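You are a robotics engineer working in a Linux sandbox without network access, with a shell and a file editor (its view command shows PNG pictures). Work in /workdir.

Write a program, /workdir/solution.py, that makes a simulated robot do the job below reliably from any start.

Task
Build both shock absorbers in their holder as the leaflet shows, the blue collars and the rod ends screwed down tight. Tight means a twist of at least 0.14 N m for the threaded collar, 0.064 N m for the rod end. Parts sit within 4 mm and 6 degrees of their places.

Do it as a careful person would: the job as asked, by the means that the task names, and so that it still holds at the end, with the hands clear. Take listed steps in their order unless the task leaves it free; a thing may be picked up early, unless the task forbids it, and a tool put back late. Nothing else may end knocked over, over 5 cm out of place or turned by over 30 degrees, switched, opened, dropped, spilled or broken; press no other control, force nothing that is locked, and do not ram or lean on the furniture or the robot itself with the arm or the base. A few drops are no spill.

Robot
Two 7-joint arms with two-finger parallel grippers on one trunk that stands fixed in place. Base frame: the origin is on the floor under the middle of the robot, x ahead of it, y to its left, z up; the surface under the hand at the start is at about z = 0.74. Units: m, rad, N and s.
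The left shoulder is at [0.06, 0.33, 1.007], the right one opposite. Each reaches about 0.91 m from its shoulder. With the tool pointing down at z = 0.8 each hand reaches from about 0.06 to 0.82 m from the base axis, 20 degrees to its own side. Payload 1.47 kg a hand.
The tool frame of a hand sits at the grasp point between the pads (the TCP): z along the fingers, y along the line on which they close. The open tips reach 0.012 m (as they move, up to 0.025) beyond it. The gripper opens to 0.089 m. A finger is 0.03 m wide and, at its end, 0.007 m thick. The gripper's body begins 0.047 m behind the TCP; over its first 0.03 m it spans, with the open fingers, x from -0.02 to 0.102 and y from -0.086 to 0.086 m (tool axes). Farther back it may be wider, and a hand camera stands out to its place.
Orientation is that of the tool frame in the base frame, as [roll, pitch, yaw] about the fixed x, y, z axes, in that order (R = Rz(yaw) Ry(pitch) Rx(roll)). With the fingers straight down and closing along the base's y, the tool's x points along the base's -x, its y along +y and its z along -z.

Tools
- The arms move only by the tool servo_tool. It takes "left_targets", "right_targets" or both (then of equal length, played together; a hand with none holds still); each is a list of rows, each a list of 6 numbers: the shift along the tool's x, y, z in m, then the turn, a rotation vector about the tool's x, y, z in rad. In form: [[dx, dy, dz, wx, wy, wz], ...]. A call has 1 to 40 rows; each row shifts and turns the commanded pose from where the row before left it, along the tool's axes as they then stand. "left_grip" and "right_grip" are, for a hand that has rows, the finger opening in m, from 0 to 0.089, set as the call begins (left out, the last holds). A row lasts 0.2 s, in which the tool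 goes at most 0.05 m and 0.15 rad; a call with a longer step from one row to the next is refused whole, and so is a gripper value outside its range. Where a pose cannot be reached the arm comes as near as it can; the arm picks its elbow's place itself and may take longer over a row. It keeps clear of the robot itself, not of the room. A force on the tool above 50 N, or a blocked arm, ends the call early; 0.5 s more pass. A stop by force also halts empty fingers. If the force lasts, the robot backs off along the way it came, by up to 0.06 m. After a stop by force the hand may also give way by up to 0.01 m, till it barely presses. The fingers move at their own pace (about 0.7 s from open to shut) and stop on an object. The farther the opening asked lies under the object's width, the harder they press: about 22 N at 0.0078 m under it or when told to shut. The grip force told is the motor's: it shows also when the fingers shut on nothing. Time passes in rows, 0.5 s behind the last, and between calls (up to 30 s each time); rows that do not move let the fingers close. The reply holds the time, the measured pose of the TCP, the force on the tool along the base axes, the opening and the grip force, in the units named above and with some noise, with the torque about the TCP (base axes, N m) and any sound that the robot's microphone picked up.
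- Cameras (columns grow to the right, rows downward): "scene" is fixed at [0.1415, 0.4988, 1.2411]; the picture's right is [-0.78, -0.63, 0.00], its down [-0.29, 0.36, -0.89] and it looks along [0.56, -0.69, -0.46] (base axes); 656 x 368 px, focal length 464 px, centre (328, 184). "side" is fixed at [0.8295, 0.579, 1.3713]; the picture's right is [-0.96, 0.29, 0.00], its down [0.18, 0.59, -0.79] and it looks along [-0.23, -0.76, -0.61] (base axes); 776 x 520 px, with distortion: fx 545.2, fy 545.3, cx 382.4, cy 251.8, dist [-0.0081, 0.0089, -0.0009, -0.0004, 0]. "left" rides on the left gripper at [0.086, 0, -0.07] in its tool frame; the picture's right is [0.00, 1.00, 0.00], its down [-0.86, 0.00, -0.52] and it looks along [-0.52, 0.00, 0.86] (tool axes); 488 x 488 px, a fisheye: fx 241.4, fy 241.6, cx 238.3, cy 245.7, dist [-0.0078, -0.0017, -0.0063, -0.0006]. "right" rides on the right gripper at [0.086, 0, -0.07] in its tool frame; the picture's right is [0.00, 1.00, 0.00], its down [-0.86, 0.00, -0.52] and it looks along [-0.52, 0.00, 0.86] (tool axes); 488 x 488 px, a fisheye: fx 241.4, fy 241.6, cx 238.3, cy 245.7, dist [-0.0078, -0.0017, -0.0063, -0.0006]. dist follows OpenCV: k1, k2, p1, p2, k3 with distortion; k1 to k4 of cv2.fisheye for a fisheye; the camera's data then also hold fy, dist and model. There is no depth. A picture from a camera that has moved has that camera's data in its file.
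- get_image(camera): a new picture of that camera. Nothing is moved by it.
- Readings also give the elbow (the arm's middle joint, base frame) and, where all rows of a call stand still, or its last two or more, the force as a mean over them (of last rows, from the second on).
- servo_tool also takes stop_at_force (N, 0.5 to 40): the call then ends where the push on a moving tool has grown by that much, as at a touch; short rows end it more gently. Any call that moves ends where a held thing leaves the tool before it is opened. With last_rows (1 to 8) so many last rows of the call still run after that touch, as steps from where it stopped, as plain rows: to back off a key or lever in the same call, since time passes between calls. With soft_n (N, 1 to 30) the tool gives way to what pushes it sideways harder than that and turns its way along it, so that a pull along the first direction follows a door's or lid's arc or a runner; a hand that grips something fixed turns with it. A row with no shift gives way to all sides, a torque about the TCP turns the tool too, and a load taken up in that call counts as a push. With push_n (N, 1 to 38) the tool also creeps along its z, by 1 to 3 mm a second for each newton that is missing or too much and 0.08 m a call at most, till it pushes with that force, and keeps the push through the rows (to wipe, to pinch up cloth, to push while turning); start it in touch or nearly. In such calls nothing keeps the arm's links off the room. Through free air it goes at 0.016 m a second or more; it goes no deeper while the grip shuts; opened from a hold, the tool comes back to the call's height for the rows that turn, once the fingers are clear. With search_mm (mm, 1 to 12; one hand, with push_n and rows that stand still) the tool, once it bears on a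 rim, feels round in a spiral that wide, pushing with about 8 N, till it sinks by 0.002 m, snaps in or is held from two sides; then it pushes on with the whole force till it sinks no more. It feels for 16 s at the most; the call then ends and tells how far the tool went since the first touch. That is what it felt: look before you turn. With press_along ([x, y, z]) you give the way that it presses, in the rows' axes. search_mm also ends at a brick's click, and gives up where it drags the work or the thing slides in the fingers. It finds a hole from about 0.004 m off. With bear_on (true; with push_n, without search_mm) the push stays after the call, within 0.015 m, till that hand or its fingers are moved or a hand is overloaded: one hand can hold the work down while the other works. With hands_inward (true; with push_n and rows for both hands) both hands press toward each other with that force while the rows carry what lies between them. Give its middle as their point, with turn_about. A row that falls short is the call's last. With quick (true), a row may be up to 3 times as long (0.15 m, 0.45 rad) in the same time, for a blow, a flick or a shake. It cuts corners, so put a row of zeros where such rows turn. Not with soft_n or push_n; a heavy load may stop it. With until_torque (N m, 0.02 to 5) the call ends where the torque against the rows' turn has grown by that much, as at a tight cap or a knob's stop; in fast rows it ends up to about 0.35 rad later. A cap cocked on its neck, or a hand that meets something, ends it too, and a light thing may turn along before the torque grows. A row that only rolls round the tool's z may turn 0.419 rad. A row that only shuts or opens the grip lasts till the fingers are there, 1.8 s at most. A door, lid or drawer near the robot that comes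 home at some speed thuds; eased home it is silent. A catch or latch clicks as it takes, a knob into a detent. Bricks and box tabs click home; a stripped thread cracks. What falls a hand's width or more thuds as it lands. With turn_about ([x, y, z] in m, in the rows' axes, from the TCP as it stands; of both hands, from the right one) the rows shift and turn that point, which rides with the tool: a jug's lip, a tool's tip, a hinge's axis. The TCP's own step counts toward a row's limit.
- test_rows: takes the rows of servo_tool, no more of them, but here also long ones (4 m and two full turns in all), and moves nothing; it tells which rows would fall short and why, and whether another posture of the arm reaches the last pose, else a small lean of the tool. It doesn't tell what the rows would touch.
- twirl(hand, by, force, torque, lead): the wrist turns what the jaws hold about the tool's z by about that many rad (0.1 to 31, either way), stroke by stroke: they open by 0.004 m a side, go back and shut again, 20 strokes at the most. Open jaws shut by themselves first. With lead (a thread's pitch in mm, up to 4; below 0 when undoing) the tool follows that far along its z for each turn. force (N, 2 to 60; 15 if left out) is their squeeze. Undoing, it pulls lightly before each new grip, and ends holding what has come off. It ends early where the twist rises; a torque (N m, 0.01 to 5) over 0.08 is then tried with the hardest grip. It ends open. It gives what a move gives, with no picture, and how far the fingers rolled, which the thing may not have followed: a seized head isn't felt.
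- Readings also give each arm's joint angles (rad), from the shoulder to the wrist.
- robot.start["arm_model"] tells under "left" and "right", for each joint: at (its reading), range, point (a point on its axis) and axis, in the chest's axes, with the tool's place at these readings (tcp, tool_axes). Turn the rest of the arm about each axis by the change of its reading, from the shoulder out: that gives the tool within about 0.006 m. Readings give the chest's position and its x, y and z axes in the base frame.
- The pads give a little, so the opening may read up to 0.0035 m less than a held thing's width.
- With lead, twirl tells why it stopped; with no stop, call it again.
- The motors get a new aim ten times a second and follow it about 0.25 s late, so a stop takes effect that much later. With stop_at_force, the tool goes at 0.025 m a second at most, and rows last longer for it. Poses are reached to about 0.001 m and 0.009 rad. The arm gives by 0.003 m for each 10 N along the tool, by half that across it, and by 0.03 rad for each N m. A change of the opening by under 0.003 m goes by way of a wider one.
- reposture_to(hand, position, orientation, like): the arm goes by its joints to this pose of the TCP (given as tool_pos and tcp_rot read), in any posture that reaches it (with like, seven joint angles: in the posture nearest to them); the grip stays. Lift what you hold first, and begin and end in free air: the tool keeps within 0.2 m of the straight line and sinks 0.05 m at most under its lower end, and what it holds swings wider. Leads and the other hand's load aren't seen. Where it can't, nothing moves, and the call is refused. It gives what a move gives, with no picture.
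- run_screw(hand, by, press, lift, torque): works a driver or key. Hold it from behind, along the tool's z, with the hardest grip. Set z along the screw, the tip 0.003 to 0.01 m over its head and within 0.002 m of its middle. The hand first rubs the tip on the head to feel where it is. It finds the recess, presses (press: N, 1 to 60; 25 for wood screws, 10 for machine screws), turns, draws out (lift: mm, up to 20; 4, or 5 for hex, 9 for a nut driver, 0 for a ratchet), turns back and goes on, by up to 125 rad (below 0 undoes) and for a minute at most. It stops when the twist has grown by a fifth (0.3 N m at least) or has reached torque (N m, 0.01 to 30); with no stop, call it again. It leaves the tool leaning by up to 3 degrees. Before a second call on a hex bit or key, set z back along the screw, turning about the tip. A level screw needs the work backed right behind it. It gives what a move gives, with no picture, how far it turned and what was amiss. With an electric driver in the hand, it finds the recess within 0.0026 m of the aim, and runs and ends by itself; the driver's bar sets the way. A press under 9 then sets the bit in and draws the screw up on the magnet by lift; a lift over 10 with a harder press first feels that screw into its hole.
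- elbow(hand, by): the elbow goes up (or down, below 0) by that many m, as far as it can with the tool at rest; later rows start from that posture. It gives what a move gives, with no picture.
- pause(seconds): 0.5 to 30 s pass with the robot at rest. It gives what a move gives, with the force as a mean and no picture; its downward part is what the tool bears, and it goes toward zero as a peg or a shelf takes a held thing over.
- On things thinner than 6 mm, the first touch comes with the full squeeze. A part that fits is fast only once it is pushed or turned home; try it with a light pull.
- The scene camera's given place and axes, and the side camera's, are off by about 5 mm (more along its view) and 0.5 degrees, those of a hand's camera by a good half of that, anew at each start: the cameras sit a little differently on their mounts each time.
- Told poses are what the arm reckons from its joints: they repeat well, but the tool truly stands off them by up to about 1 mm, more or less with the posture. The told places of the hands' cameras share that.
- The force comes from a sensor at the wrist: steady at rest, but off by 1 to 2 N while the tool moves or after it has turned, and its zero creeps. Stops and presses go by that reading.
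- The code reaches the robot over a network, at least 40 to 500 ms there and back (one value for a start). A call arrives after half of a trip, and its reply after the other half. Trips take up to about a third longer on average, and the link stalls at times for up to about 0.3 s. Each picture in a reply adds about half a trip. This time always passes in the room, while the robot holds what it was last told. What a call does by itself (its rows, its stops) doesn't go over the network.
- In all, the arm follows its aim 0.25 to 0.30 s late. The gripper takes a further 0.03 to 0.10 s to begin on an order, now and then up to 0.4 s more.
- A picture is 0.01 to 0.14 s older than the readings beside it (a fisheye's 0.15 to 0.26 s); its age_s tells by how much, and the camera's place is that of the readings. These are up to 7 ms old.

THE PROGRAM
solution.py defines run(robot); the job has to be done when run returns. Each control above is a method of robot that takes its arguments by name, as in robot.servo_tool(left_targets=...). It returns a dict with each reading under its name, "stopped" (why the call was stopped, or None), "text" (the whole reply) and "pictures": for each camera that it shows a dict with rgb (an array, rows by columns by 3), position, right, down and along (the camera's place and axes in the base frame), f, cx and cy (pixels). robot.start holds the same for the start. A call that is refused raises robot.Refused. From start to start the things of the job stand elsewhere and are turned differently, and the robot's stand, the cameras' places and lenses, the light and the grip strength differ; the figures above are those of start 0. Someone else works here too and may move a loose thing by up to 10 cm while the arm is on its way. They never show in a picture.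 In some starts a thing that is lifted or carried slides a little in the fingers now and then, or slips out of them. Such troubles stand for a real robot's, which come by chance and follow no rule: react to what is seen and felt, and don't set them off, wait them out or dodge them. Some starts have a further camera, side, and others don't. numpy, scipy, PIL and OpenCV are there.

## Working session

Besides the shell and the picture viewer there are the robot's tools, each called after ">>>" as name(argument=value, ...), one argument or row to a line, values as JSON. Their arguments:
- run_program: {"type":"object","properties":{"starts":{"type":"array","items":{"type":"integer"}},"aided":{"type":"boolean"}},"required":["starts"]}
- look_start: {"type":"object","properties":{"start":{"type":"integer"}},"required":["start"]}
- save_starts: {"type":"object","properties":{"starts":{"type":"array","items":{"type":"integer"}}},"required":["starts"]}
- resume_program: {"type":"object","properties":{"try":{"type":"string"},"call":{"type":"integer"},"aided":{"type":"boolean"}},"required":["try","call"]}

Start 0 reads:
clock: 0.0
left_tool_pos: [0.4625, 0.0119, 1.0885]
left_tcp_rot: [-3.142, 0.0, 3.141]
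left_wrist_force: [0.0, 0.0, 0.0]
left_wrist_torque: [0.0, 0.0, 0.0]
left_gripper_width: 0.0889
left_finger_force: 0.1
left_joint angles: [0.433, 0.131, 0.258, 1.539, -0.033, 1.477, -2.449]
left_elbow: [0.135, 0.2811, 1.2911]
right_tool_pos: [0.4735, -0.3516, 1.0513]
right_tcp_rot: [3.141, 0.0, 3.141]
right_wrist_force: [0.0, 0.0, 0.0]
right_wrist_torque: [0.0, 0.0, 0.0]
right_gripper_width: 0.0889
right_finger_force: 0.1
right_joint angles: [-1.054, -0.363, 0.852, 2.025, 0.276, 1.368, 2.848]
right_elbow: [0.0589, -0.2481, 1.293]
chest position: [0.0001, 0.0001, 1.007]
chest axes: [[1.0, 0.0, 0.0], [0.0, 1.0, 0.0], [0.0, 0.0, 1.0]]
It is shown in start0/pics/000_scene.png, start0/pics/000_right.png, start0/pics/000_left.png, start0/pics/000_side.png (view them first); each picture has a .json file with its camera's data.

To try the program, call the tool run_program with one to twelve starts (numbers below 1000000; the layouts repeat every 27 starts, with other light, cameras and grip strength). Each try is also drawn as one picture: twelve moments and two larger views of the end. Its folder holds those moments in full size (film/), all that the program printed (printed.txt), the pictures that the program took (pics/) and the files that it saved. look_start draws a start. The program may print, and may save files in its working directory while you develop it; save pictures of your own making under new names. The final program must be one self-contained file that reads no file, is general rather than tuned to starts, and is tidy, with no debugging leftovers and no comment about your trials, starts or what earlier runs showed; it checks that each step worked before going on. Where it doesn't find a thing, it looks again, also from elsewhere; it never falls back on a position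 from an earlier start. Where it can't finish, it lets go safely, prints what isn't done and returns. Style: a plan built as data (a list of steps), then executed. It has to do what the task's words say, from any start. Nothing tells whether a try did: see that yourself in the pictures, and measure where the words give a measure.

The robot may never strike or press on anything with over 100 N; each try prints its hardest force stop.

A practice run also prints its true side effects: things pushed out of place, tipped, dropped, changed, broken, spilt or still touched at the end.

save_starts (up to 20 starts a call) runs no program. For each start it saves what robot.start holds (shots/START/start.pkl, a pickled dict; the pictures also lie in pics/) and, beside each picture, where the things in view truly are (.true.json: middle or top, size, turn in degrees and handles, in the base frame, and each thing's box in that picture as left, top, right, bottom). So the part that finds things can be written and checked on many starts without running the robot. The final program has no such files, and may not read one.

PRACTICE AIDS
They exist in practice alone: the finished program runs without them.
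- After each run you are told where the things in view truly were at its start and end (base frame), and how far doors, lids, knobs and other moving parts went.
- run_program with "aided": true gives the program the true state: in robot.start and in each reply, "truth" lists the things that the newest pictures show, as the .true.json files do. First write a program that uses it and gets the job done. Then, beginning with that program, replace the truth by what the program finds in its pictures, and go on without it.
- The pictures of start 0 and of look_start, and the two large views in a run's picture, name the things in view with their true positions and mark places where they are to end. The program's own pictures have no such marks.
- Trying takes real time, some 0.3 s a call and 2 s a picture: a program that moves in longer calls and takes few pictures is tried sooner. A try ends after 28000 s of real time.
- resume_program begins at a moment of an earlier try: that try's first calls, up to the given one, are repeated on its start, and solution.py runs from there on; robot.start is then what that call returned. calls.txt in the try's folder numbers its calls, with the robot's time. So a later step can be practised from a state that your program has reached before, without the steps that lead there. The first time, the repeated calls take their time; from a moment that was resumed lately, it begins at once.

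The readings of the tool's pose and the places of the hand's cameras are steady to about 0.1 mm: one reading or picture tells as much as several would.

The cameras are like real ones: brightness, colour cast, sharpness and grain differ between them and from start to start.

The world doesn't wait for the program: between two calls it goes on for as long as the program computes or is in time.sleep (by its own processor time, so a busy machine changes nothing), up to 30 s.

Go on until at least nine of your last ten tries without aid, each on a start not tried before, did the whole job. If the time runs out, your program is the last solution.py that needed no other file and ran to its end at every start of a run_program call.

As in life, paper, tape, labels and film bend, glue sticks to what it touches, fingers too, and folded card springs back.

```bash
cd /workdir; ls -laR . | head -50; cat start0/pics/*.json; nproc; free -g; python3 -c "import cv2, scipy, numpy; print(cv2.__version__, scipy.__version__, numpy.__version__)"
```

```text
.:
total 16
drwxr-xr-x  4 agent agent 4096 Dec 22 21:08 .
drwxr-xr-x 22 root  root  4096 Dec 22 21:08 ..
drwxr-xr-x  2 agent agent 4096 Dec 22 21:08 pics
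drwxr-xr-x  3 agent agent 4096 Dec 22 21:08 start0

./pics:
total 8
drwxr-xr-x 2 agent agent 4096 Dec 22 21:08 .
drwxr-xr-x 4 agent agent 4096 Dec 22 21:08 ..

./start0:
total 12
drwxr-xr-x 3 agent agent 4096 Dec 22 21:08 .
drwxr-xr-x 4 agent agent 4096 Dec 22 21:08 ..
drwxr-xr-x 2 agent agent 4096 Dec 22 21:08 pics

./start0/pics:
total 1528
drwxr-xr-x 2 agent agent   4096 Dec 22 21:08 .
drwxr-xr-x 3 agent agent   4096 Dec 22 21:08 ..
-rw-r--r-- 1 agent agent    275 Jan  1  1970 000_left.json
-rw-r--r-- 1 agent agent 368484 Jan  1  1970 000_left.png
-rw-r--r-- 1 agent agent    270 Jan  1  1970 000_right.json
-rw-r--r-- 1 agent agent 267429 Jan  1  1970 000_right.png
-rw-r--r-- 1 agent agent    197 Jan  1  1970 000_scene.json
-rw-r--r-- 1 agent agent 353447 Jan  1  1970 000_scene.png
-rw-r--r-- 1 agent agent    277 Jan  1  1970 000_side.json
-rw-r--r-- 1 agent agent 541107 Jan  1  1970 000_side.png
{"position": [0.3765, 0.0123, 1.1582], "right": [0.0004, 1.0, -0.0017], "down": [0.8565, 0.0005, 0.5162], "along": [0.5162, -0.0016, -0.8565], "f": 241.4, "cx": 238.3, "cy": 245.7, "fy": 241.6, "dist": [-0.0078, -0.0017, -0.0063, -0.0006], "model": "fisheye", "age_s": 0.228}{"position": [0.3878, -0.3512, 1.122], "right": [0.0, 1.0, -0.002], "down": [0.8558, 0.001, 0.5174], "along": [0.5174, -0.0018, -0.8558], "f": 241.4, "cx": 238.3, "cy": 245.7, "fy": 241.6, "dist": [-0.0078, -0.0017, -0.0063, -0.0006], "model": "fisheye", "age_s": 0.181}{"position": [0.1415, 0.4988, 1.2411], "right": [-0.779, -0.627, 0.0], "down": [-0.2874, 0.3571, -0.8887], "along": [0.5573, -0.6923, -0.4584], "f": 464.3, "cx": 328.0, "cy": 184.0, "age_s": 0.083}{"position": [0.8295, 0.579, 1.3713], "right": [-0.9562, 0.2928, 0.0], "down": [0.1796, 0.5866, -0.7897], "along": [-0.2312, -0.7551, -0.6135], "f":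 545.2, "cx": 382.4, "cy": 251.8, "fy": 545.3, "dist": [-0.0081, 0.0089, -0.0009, -0.0004, 0], "model": "radial", "age_s": 0.074}2
               total        used        free      shared  buff/cache   available
Mem:               3           0           3           0           0           3
Swap:              0           0           0
4.12.0 1.16.1 2.3.5
```

View /workdir/start0/pics/000_scene.png

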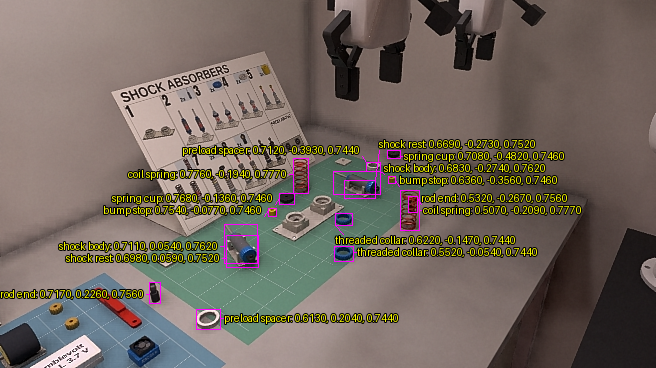

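View /workdir/start0/pics/000_right.png

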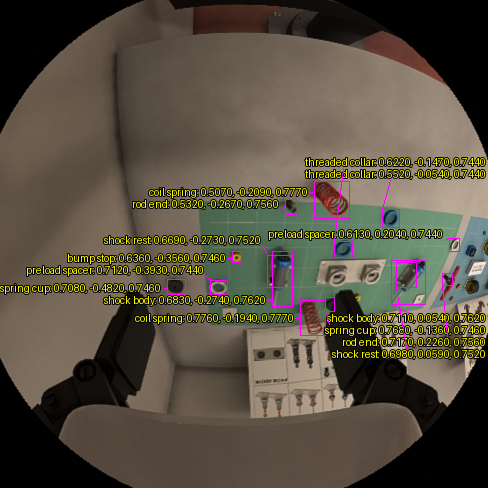

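View /workdir/start0/pics/000_left.png

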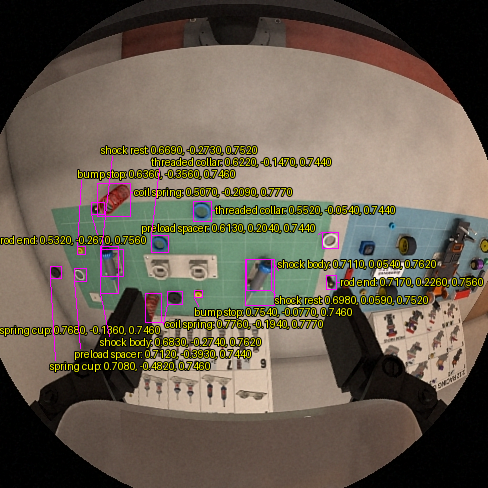

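View /workdir/start0/pics/000_side.png

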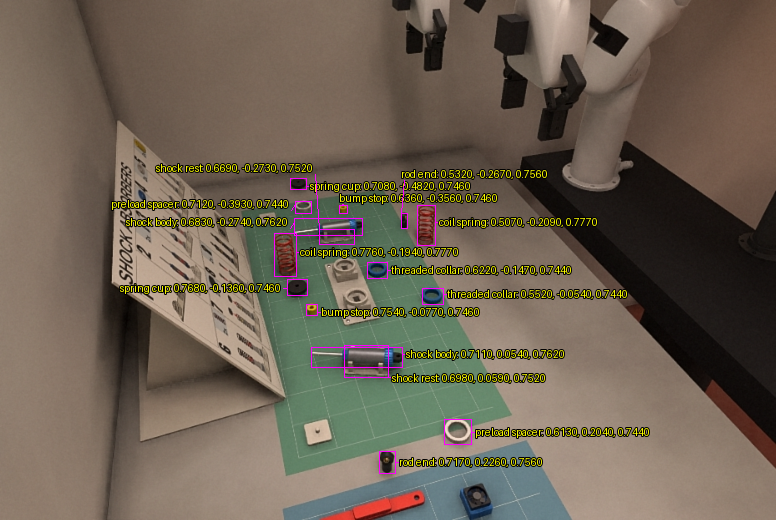

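>>> save_starts(
  starts=[0,1,2,3,4,5,6,7,8,9,10,11,12,13,14,15,16,17,18,19],
)

```text
shots/0: start.pkl, pics/000_scene.true.json, pics/000_right.true.json, pics/000_left.true.json, pics/000_side.true.json
shots/1: start.pkl, pics/000_scene.true.json, pics/000_right.true.json, pics/000_left.true.json, pics/000_side.true.json
shots/2: start.pkl, pics/000_scene.true.json, pics/000_right.true.json, pics/000_left.true.json, pics/000_side.true.json
shots/3: start.pkl, pics/000_scene.true.json, pics/000_right.true.json, pics/000_left.true.json, pics/000_side.true.json
shots/4: start.pkl, pics/000_scene.true.json, pics/000_right.true.json, pics/000_left.true.json, pics/000_side.true.json
shots/5: start.pkl, pics/000_scene.true.json, pics/000_right.true.json, pics/000_left.true.json, pics/000_side.true.json
shots/6: start.pkl, pics/000_scene.true.json, pics/000_right.true.json, pics/000_left.true.json, pics/000_side.true.json
shots/7: start.pkl, pics/000_scene.true.json, pics/000_right.true.json, pics/000_left.true.json, pics/000_side.true.json
shots/8: start.pkl, pics/000_scene.true.json, pics/000_right.true.json, pics/000_left.true.json, pics/000_side.true.json
shots/9: start.pkl, pics/000_scene.true.json, pics/000_right.true.json, pics/000_left.true.json, pics/000_side.true.json
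shots/10: start.pkl, pics/000_scene.true.json, pics/000_right.true.json, pics/000_left.true.json, pics/000_side.true.json
shots/11: start.pkl, pics/000_scene.true.json, pics/000_right.true.json, pics/000_left.true.json, pics/000_side.true.json
shots/12: start.pkl, pics/000_scene.true.json, pics/000_right.true.json, pics/000_left.true.json, pics/000_side.true.json
shots/13: start.pkl, pics/000_scene.true.json, pics/000_right.true.json, pics/000_left.true.json, pics/000_side.true.json
shots/14: start.pkl, pics/000_scene.true.json, pics/000_right.true.json, pics/000_left.true.json, pics/000_side.true.json
shots/15: start.pkl, pics/000_scene.true.json, pics/000_right.true.json, pics/000_left.true.json, pics/000_side.true.json
shots/16: start.pkl, pics/000_scene.true.json, pics/000_right.true.json, pics/000_left.true.json, pics/000_side.true.json
shots/17: start.pkl, pics/000_scene.true.json, pics/000_right.true.json, pics/000_left.true.json, pics/000_side.true.json
shots/18: start.pkl, pics/000_scene.true.json, pics/000_right.true.json, pics/000_left.true.json, pics/000_side.true.json
shots/19: start.pkl, pics/000_scene.true.json, pics/000_right.true.json, pics/000_left.true.json, pics/000_side.true.json
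```

>>> save_starts(
  starts=[20,21,22,23,24,25,26,27,28,29,30,31,32,33,34,35,36,37,38,39],
)

```text
shots/20: start.pkl, pics/000_scene.true.json, pics/000_right.true.json, pics/000_left.true.json, pics/000_side.true.json
shots/21: start.pkl, pics/000_scene.true.json, pics/000_right.true.json, pics/000_left.true.json, pics/000_side.true.json
shots/22: start.pkl, pics/000_scene.true.json, pics/000_right.true.json, pics/000_left.true.json, pics/000_side.true.json
shots/23: start.pkl, pics/000_scene.true.json, pics/000_right.true.json, pics/000_left.true.json, pics/000_side.true.json
shots/24: start.pkl, pics/000_scene.true.json, pics/000_right.true.json, pics/000_left.true.json, pics/000_side.true.json
shots/25: start.pkl, pics/000_scene.true.json, pics/000_right.true.json, pics/000_left.true.json, pics/000_side.true.json
shots/26: start.pkl, pics/000_scene.true.json, pics/000_right.true.json, pics/000_left.true.json, pics/000_side.true.json
shots/27: start.pkl, pics/000_scene.true.json, pics/000_right.true.json, pics/000_left.true.json, pics/000_side.true.json
shots/28: start.pkl, pics/000_scene.true.json, pics/000_right.true.json, pics/000_left.true.json, pics/000_side.true.json
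shots/29: start.pkl, pics/000_scene.true.json, pics/000_right.true.json, pics/000_left.true.json, pics/000_side.true.json
shots/30: start.pkl, pics/000_scene.true.json, pics/000_right.true.json, pics/000_left.true.json, pics/000_side.true.json
shots/31: start.pkl, pics/000_scene.true.json, pics/000_right.true.json, pics/000_left.true.json, pics/000_side.true.json
shots/32: start.pkl, pics/000_scene.true.json, pics/000_right.true.json, pics/000_left.true.json, pics/000_side.true.json
shots/33: start.pkl, pics/000_scene.true.json, pics/000_right.true.json, pics/000_left.true.json, pics/000_side.true.json
shots/34: start.pkl, pics/000_scene.true.json, pics/000_right.true.json, pics/000_left.true.json, pics/000_side.true.json
shots/35: start.pkl, pics/000_scene.true.json, pics/000_right.true.json, pics/000_left.true.json, pics/000_side.true.json
shots/36: start.pkl, pics/000_scene.true.json, pics/000_right.true.json, pics/000_left.true.json, pics/000_side.true.json
shots/37: start.pkl, pics/000_scene.true.json, pics/000_right.true.json, pics/000_left.true.json, pics/000_side.true.json
shots/38: start.pkl, pics/000_scene.true.json, pics/000_right.true.json, pics/000_left.true.json, pics/000_side.true.json
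shots/39: start.pkl, pics/000_scene.true.json, pics/000_right.true.json, pics/000_left.true.json, pics/000_side.true.json
```

```bash
cd /workdir; ls shots/0 shots/0/pics; cat shots/0/pics/000_side.true.json; echo; python3 -c "
import pickle
d=pickle.load(open('shots/0/start.pkl','rb'))
for k,v in d.items():
    if k=='pictures':
        for c,p in v.items(): print(c,{a:(b if a!='rgb' else b.shape) for a,b in p.items()})
    else: print(k,v)
"
```

```text
shots/0:
pics
start.pkl

shots/0/pics:
000_left.json
000_left.png
000_left.true.json
000_right.json
000_right.png
000_right.true.json
000_scene.json
000_scene.png
000_scene.true.json
000_side.json
000_side.png
000_side.true.json
{"time_s": 0.0, "things": [{"name": "shock body", "centre": [0.711, 0.054, 0.762], "size": [0.028, 0.028, 0.134], "yaw": -110.0, "tilt": 90, "foot_top_z": [0.748, 0.776], "box": [311, 347, 402, 367]}, {"name": "preload spacer", "centre": [0.613, 0.204, 0.744], "size": [0.033, 0.033, 0.008], "yaw": 114.0, "tilt": 0, "foot_top_z": [0.74, 0.748], "box": [444, 419, 471, 444]}, {"name": "bump stop", "centre": [0.754, -0.077, 0.746], "size": [0.015, 0.015, 0.012], "yaw": -107.0, "tilt": 0, "foot_top_z": [0.74, 0.752], "box": [306, 304, 317, 315]}, {"name": "coil spring", "centre": [0.776, -0.194, 0.777], "size": [0.031, 0.031, 0.075], "yaw": 152.0, "tilt": 0, "foot_top_z": [0.74, 0.815], "box": [274, 233, 296, 276]}, {"name": "spring cup", "centre": [0.768, -0.136, 0.746], "size": [0.033, 0.033, 0.013], "yaw": -163.0, "tilt": 0, "foot_top_z": [0.74, 0.753], "box": [287, 279, 307, 295]}, {"name": "shock body", "centre": [0.683, -0.274, 0.762], "size": [0.028, 0.028, 0.134], "yaw": -94.0, "tilt": 90, "foot_top_z": [0.748, 0.776], "box": [294, 218, 362, 235]}, {"name": "preload spacer", "centre": [0.712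, -0.393, 0.744], "size": [0.033, 0.033, 0.008], "yaw": 88.0, "tilt": 0, "foot_top_z": [0.74, 0.748], "box": [295, 201, 311, 213]}, {"name": "bump stop", "centre": [0.636, -0.356, 0.746], "size": [0.015, 0.015, 0.012], "yaw": 178.0, "tilt": 0, "foot_top_z": [0.74, 0.752], "box": [339, 205, 347, 213]}, {"name": "coil spring", "centre": [0.507, -0.209, 0.777], "size": [0.031, 0.031, 0.075], "yaw": 133.0, "tilt": 0, "foot_top_z": [0.74, 0.815], "box": [417, 205, 435, 245]}, {"name": "spring cup", "centre": [0.708, -0.482, 0.746], "size": [0.033, 0.033, 0.013], "yaw": 76.0, "tilt": 0, "foot_top_z": [0.74, 0.753], "box": [290, 178, 306, 189]}, {"name": "threaded collar", "centre": [0.552, -0.054, 0.744], "size": [0.034, 0.034, 0.009], "yaw": -106.0, "tilt": 0, "foot_top_z": [0.74, 0.749], "box": [422, 288, 443, 304]}, {"name": "rod end", "centre": [0.717, 0.226, 0.756], "size": [0.018, 0.013, 0.033], "yaw": -29.0, "tilt": 0, "foot_top_z": [0.74, 0.773], "box": [379, 451, 395, 473]}, {"name": "threaded collar", "centre": [0.622, -0.147, 0.744], "size": [0.034, 0.034, 0.009], "yaw": 53.0, "tilt": 0, "foot_top_z": [0.74, 0.749], "box": [367, 262, 387, 278]}, {"name": "rod end", "centre": [0.532, -0.267, 0.756], "size": [0.018, 0.013, 0.033], "yaw": 53.0, "tilt": 0, "foot_top_z": [0.74, 0.773], "box": [401, 213, 407, 228]}, {"name": "shock rest", "centre": [0.669, -0.273, 0.752], "size": [0.038, 0.064, 0.024], "yaw": -94.0, "tilt": 0, "foot_top_z": [0.74, 0.764], "box": [319, 229, 354, 244]}, {"name": "shock rest", "centre": [0.698, 0.059, 0.752], "size": [0.038, 0.064, 0.024], "yaw": -110.0, "tilt": 0, "foot_top_z": [0.74, 0.764], "box": [344, 345, 388, 377]}]}
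stopped None
text clock: 0.0
left_tool_pos: [0.4625, 0.0119, 1.0885]
left_tcp_rot: [-3.142, 0.0, 3.141]
left_wrist_force: [0.0, 0.0, 0.0]
left_wrist_torque: [0.0, 0.0, 0.0]
left_gripper_width: 0.0889
left_finger_force: 0.1
left_joint angles: [0.433, 0.131, 0.258, 1.539, -0.033, 1.477, -2.449]
left_elbow: [0.135, 0.2811, 1.2911]
right_tool_pos: [0.4735, -0.3516, 1.0513]
right_tcp_rot: [3.141, 0.0, 3.141]
right_wrist_force: [0.0, 0.0, 0.0]
right_wrist_torque: [0.0, 0.0, 0.0]
right_gripper_width: 0.0889
right_finger_force: 0.1
right_joint angles: [-1.054, -0.363, 0.852, 2.025, 0.276, 1.368, 2.848]
right_elbow: [0.0589, -0.2481, 1.293]
chest position: [0.0001, 0.0001, 1.007]
chest axes: [[1.0, 0.0, 0.0], [0.0, 1.0, 0.0], [0.0, 0.0, 1.0]]
clock 0.0
left_tool_pos [0.4625, 0.0119, 1.0885]
left_tcp_rot [-3.142, 0.0, 3.141]
left_wrist_force [0.0, 0.0, 0.0]
left_wrist_torque [0.0, 0.0, 0.0]
left_gripper_width 0.0889
left_finger_force 0.1
left_joint angles [0.433, 0.131, 0.258, 1.539, -0.033, 1.477, -2.449]
left_elbow [0.135, 0.2811, 1.2911]
right_tool_pos [0.4735, -0.3516, 1.0513]
right_tcp_rot [3.141, 0.0, 3.141]
right_wrist_force [0.0, 0.0, 0.0]
right_wrist_torque [0.0, 0.0, 0.0]
right_gripper_width 0.0889
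right_finger_force 0.1
right_joint angles [-1.054, -0.363, 0.852, 2.025, 0.276, 1.368, 2.848]
right_elbow [0.0589, -0.2481, 1.293]
chest position [0.0001, 0.0001, 1.007]
chest axes [[1.0, 0.0, 0.0], [0.0, 1.0, 0.0], [0.0, 0.0, 1.0]]
scene {'position': array([0.1415, 0.4988, 1.2411]), 'right': array([-0.779, -0.627,  0.   ]), 'down': array([-0.2874,  0.3571, -0.8887]), 'along': array([ 0.5573, -0.6923, -0.4584]), 'f': 464.3, 'cx': 328.0, 'cy': 184.0, 'age_s': 0.083, 'rgb': (368, 656, 3)}
right {'position': array([ 0.3878, -0.3512,  1.122 ]), 'right': array([ 0.   ,  1.   , -0.002]), 'down': array([0.8558, 0.001 , 0.5174]), 'along': array([ 0.5174, -0.0018, -0.8558]), 'f': 241.4, 'cx': 238.3, 'cy': 245.7, 'fy': 241.6, 'dist': array([-0.0078, -0.0017, -0.0063, -0.0006]), 'model': 'fisheye', 'age_s': 0.181, 'rgb': (488, 488, 3)}
left {'position': array([0.3765, 0.0123, 1.1582]), 'right': array([ 4.0e-04,  1.0e+00, -1.7e-03]), 'down': array([8.565e-01, 5.000e-04, 5.162e-01]), 'along': array([ 0.5162, -0.0016, -0.8565]), 'f': 241.4, 'cx': 238.3, 'cy': 245.7, 'fy': 241.6, 'dist': array([-0.0078, -0.0017, -0.0063, -0.0006]), 'model': 'fisheye', 'age_s': 0.228, 'rgb': (488, 488, 3)}
side {'position': array([0.8295, 0.579 , 1.3713]), 'right': array([-0.9562,  0.2928,  0.    ]), 'down': array([ 0.1796,  0.5866, -0.7897]), 'along': array([-0.2312, -0.7551, -0.6135]), 'f': 545.2, 'cx': 382.4, 'cy': 251.8, 'fy': 545.3, 'dist': array([-0.0081,  0.0089, -0.0009, -0.0004,  0.    ]), 'model': 'radial', 'age_s': 0.074, 'rgb': (520, 776, 3)}
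arm_model {'left': {'at': [0.43249, 0.1302, 0.25901, 1.54025, -0.03334, 1.4762, -2.44887], 'range': [[-3.05433, 3.05433], [-2.02458, 2.05949], [-3.05433, 3.05433], [-0.05236, 3.15905], [-3.05433, 3.05433], [-1.65806, 3.10669], [-3.05433, 3.05433]], 'point': [[0.06, 0.33, 0.0], [0.06, 0.33, 0.0], [0.0945, 0.3141, 0.2905], [0.1346, 0.2808, 0.2839], [0.4043, 0.0603, 0.3285], [0.4043, 0.0603, 0.3285], [0.4627, 0.0118, 0.2314]], 'axis': [[0.0, 0.0, -1.0], [0.4192, 0.9079, 0.0], [-0.1179, 0.0544, -0.9915], [0.6358, 0.7711, -0.0333], [-0.7661, 0.6357, 0.0951], [0.6386, 0.7695, -0.0001], [0.0005, -0.0003, 1.0]], 'slides': [False, False, False, False, False, False, False], 'tcp': [0.4626, 0.0119, 0.0816], 'tool_axes': [[-1.0, 0.0, 0.0005], [0.0, 1.0, 0.0003], [-0.0005, 0.0003, -1.0]]}, 'right': {'at': [-1.0547, -0.3625, 0.85102, 2.02476, 0.27559, 1.36869, 2.84768], 'range': [[-3.05433, 3.05433], [-2.02458, 2.05949], [-3.05433, 3.05433], [-0.05236, 3.15905], [-3.05433, 3.05433], [-1.65806, 3.10669], [-3.05433, 3.05433]], 'point': [[0.06, -0.33, 0.0], [0.06, -0.33, 0.0], [0.0087, -0.2396, 0.274], [0.059, -0.2483, 0.2862], [0.4006, -0.3296, 0.2908], [0.4006, -0.3296, 0.2908], [0.4734, -0.3516, 0.1939]], 'axis': [[0.0, 0.0, 1.0], [0.8698, 0.4935, 0.0], [-0.175, 0.3085, 0.935], [0.2265, 0.9368, -0.2667], [0.9379, -0.2836, -0.2], [0.2895, 0.9572, 0.0], [0.0008, -0.0003, -1.0]], 'slides': [False, False, False, False, False, False, False], 'tcp': [0.4736, -0.3516, 0.0441], 'tool_axes': [[-1.0, -0.0002, -0.0008], [-0.0002, 1.0, -0.0003], [0.0008, -0.0003, -1.0]]}}
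```

>>> look_start(
  start=1,
)

```text
clock: 0.0
left_tool_pos: [0.4471, 0.1196, 1.0231]
left_tcp_rot: [-3.142, 0.002, 3.141]
left_wrist_force: [0.0, 0.0, 0.0]
left_wrist_torque: [0.0, 0.0, 0.0]
left_gripper_width: 0.0887
left_finger_force: 0.0
left_joint angles: [0.677, -0.129, -0.169, 2.019, -0.023, 1.248, -2.625]
left_elbow: [0.0762, 0.3278, 1.3041]
right_tool_pos: [0.4143, -0.2065, 1.0189]
right_tcp_rot: [3.142, 0.0, 3.141]
right_wrist_force: [0.0, 0.0, 0.0]
right_wrist_torque: [0.0, 0.0, 0.0]
right_gripper_width: 0.0887
right_finger_force: 0.0
right_joint angles: [0.569, -0.356, -0.202, 2.239, -0.073, 1.251, -2.74]
right_elbow: [0.0201, -0.3681, 1.3001]
chest position: [0.0, 0.0001, 1.007]
chest axes: [[1.0, 0.0004, 0.0], [-0.0004, 1.0, 0.0], [0.0, 0.0, 1.0]]
pictures: runs/003_start1/pics/000_scene.png, runs/003_start1/pics/000_right.png, runs/003_start1/pics/000_left.png, runs/003_start1/pics/000_side.png
```

```bash
cd /workdir; mkdir -p tmp; python3 -c "
from PIL import Image
im=Image.open('shots/0/pics/000_scene.png'); im.crop((100,40,440,340)).resize((1360,1200),Image.LANCZOS).save('tmp/a.png')
W=Image.new('RGB',(656*3,368*4))
for i in range(12):
    W.paste(Image.open(f'shots/{i}/pics/000_scene.png').resize((656,368)),(656*(i%3),368*(i//3)))
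W.save('tmp/b.png')
"
```

```text
(no output)
```

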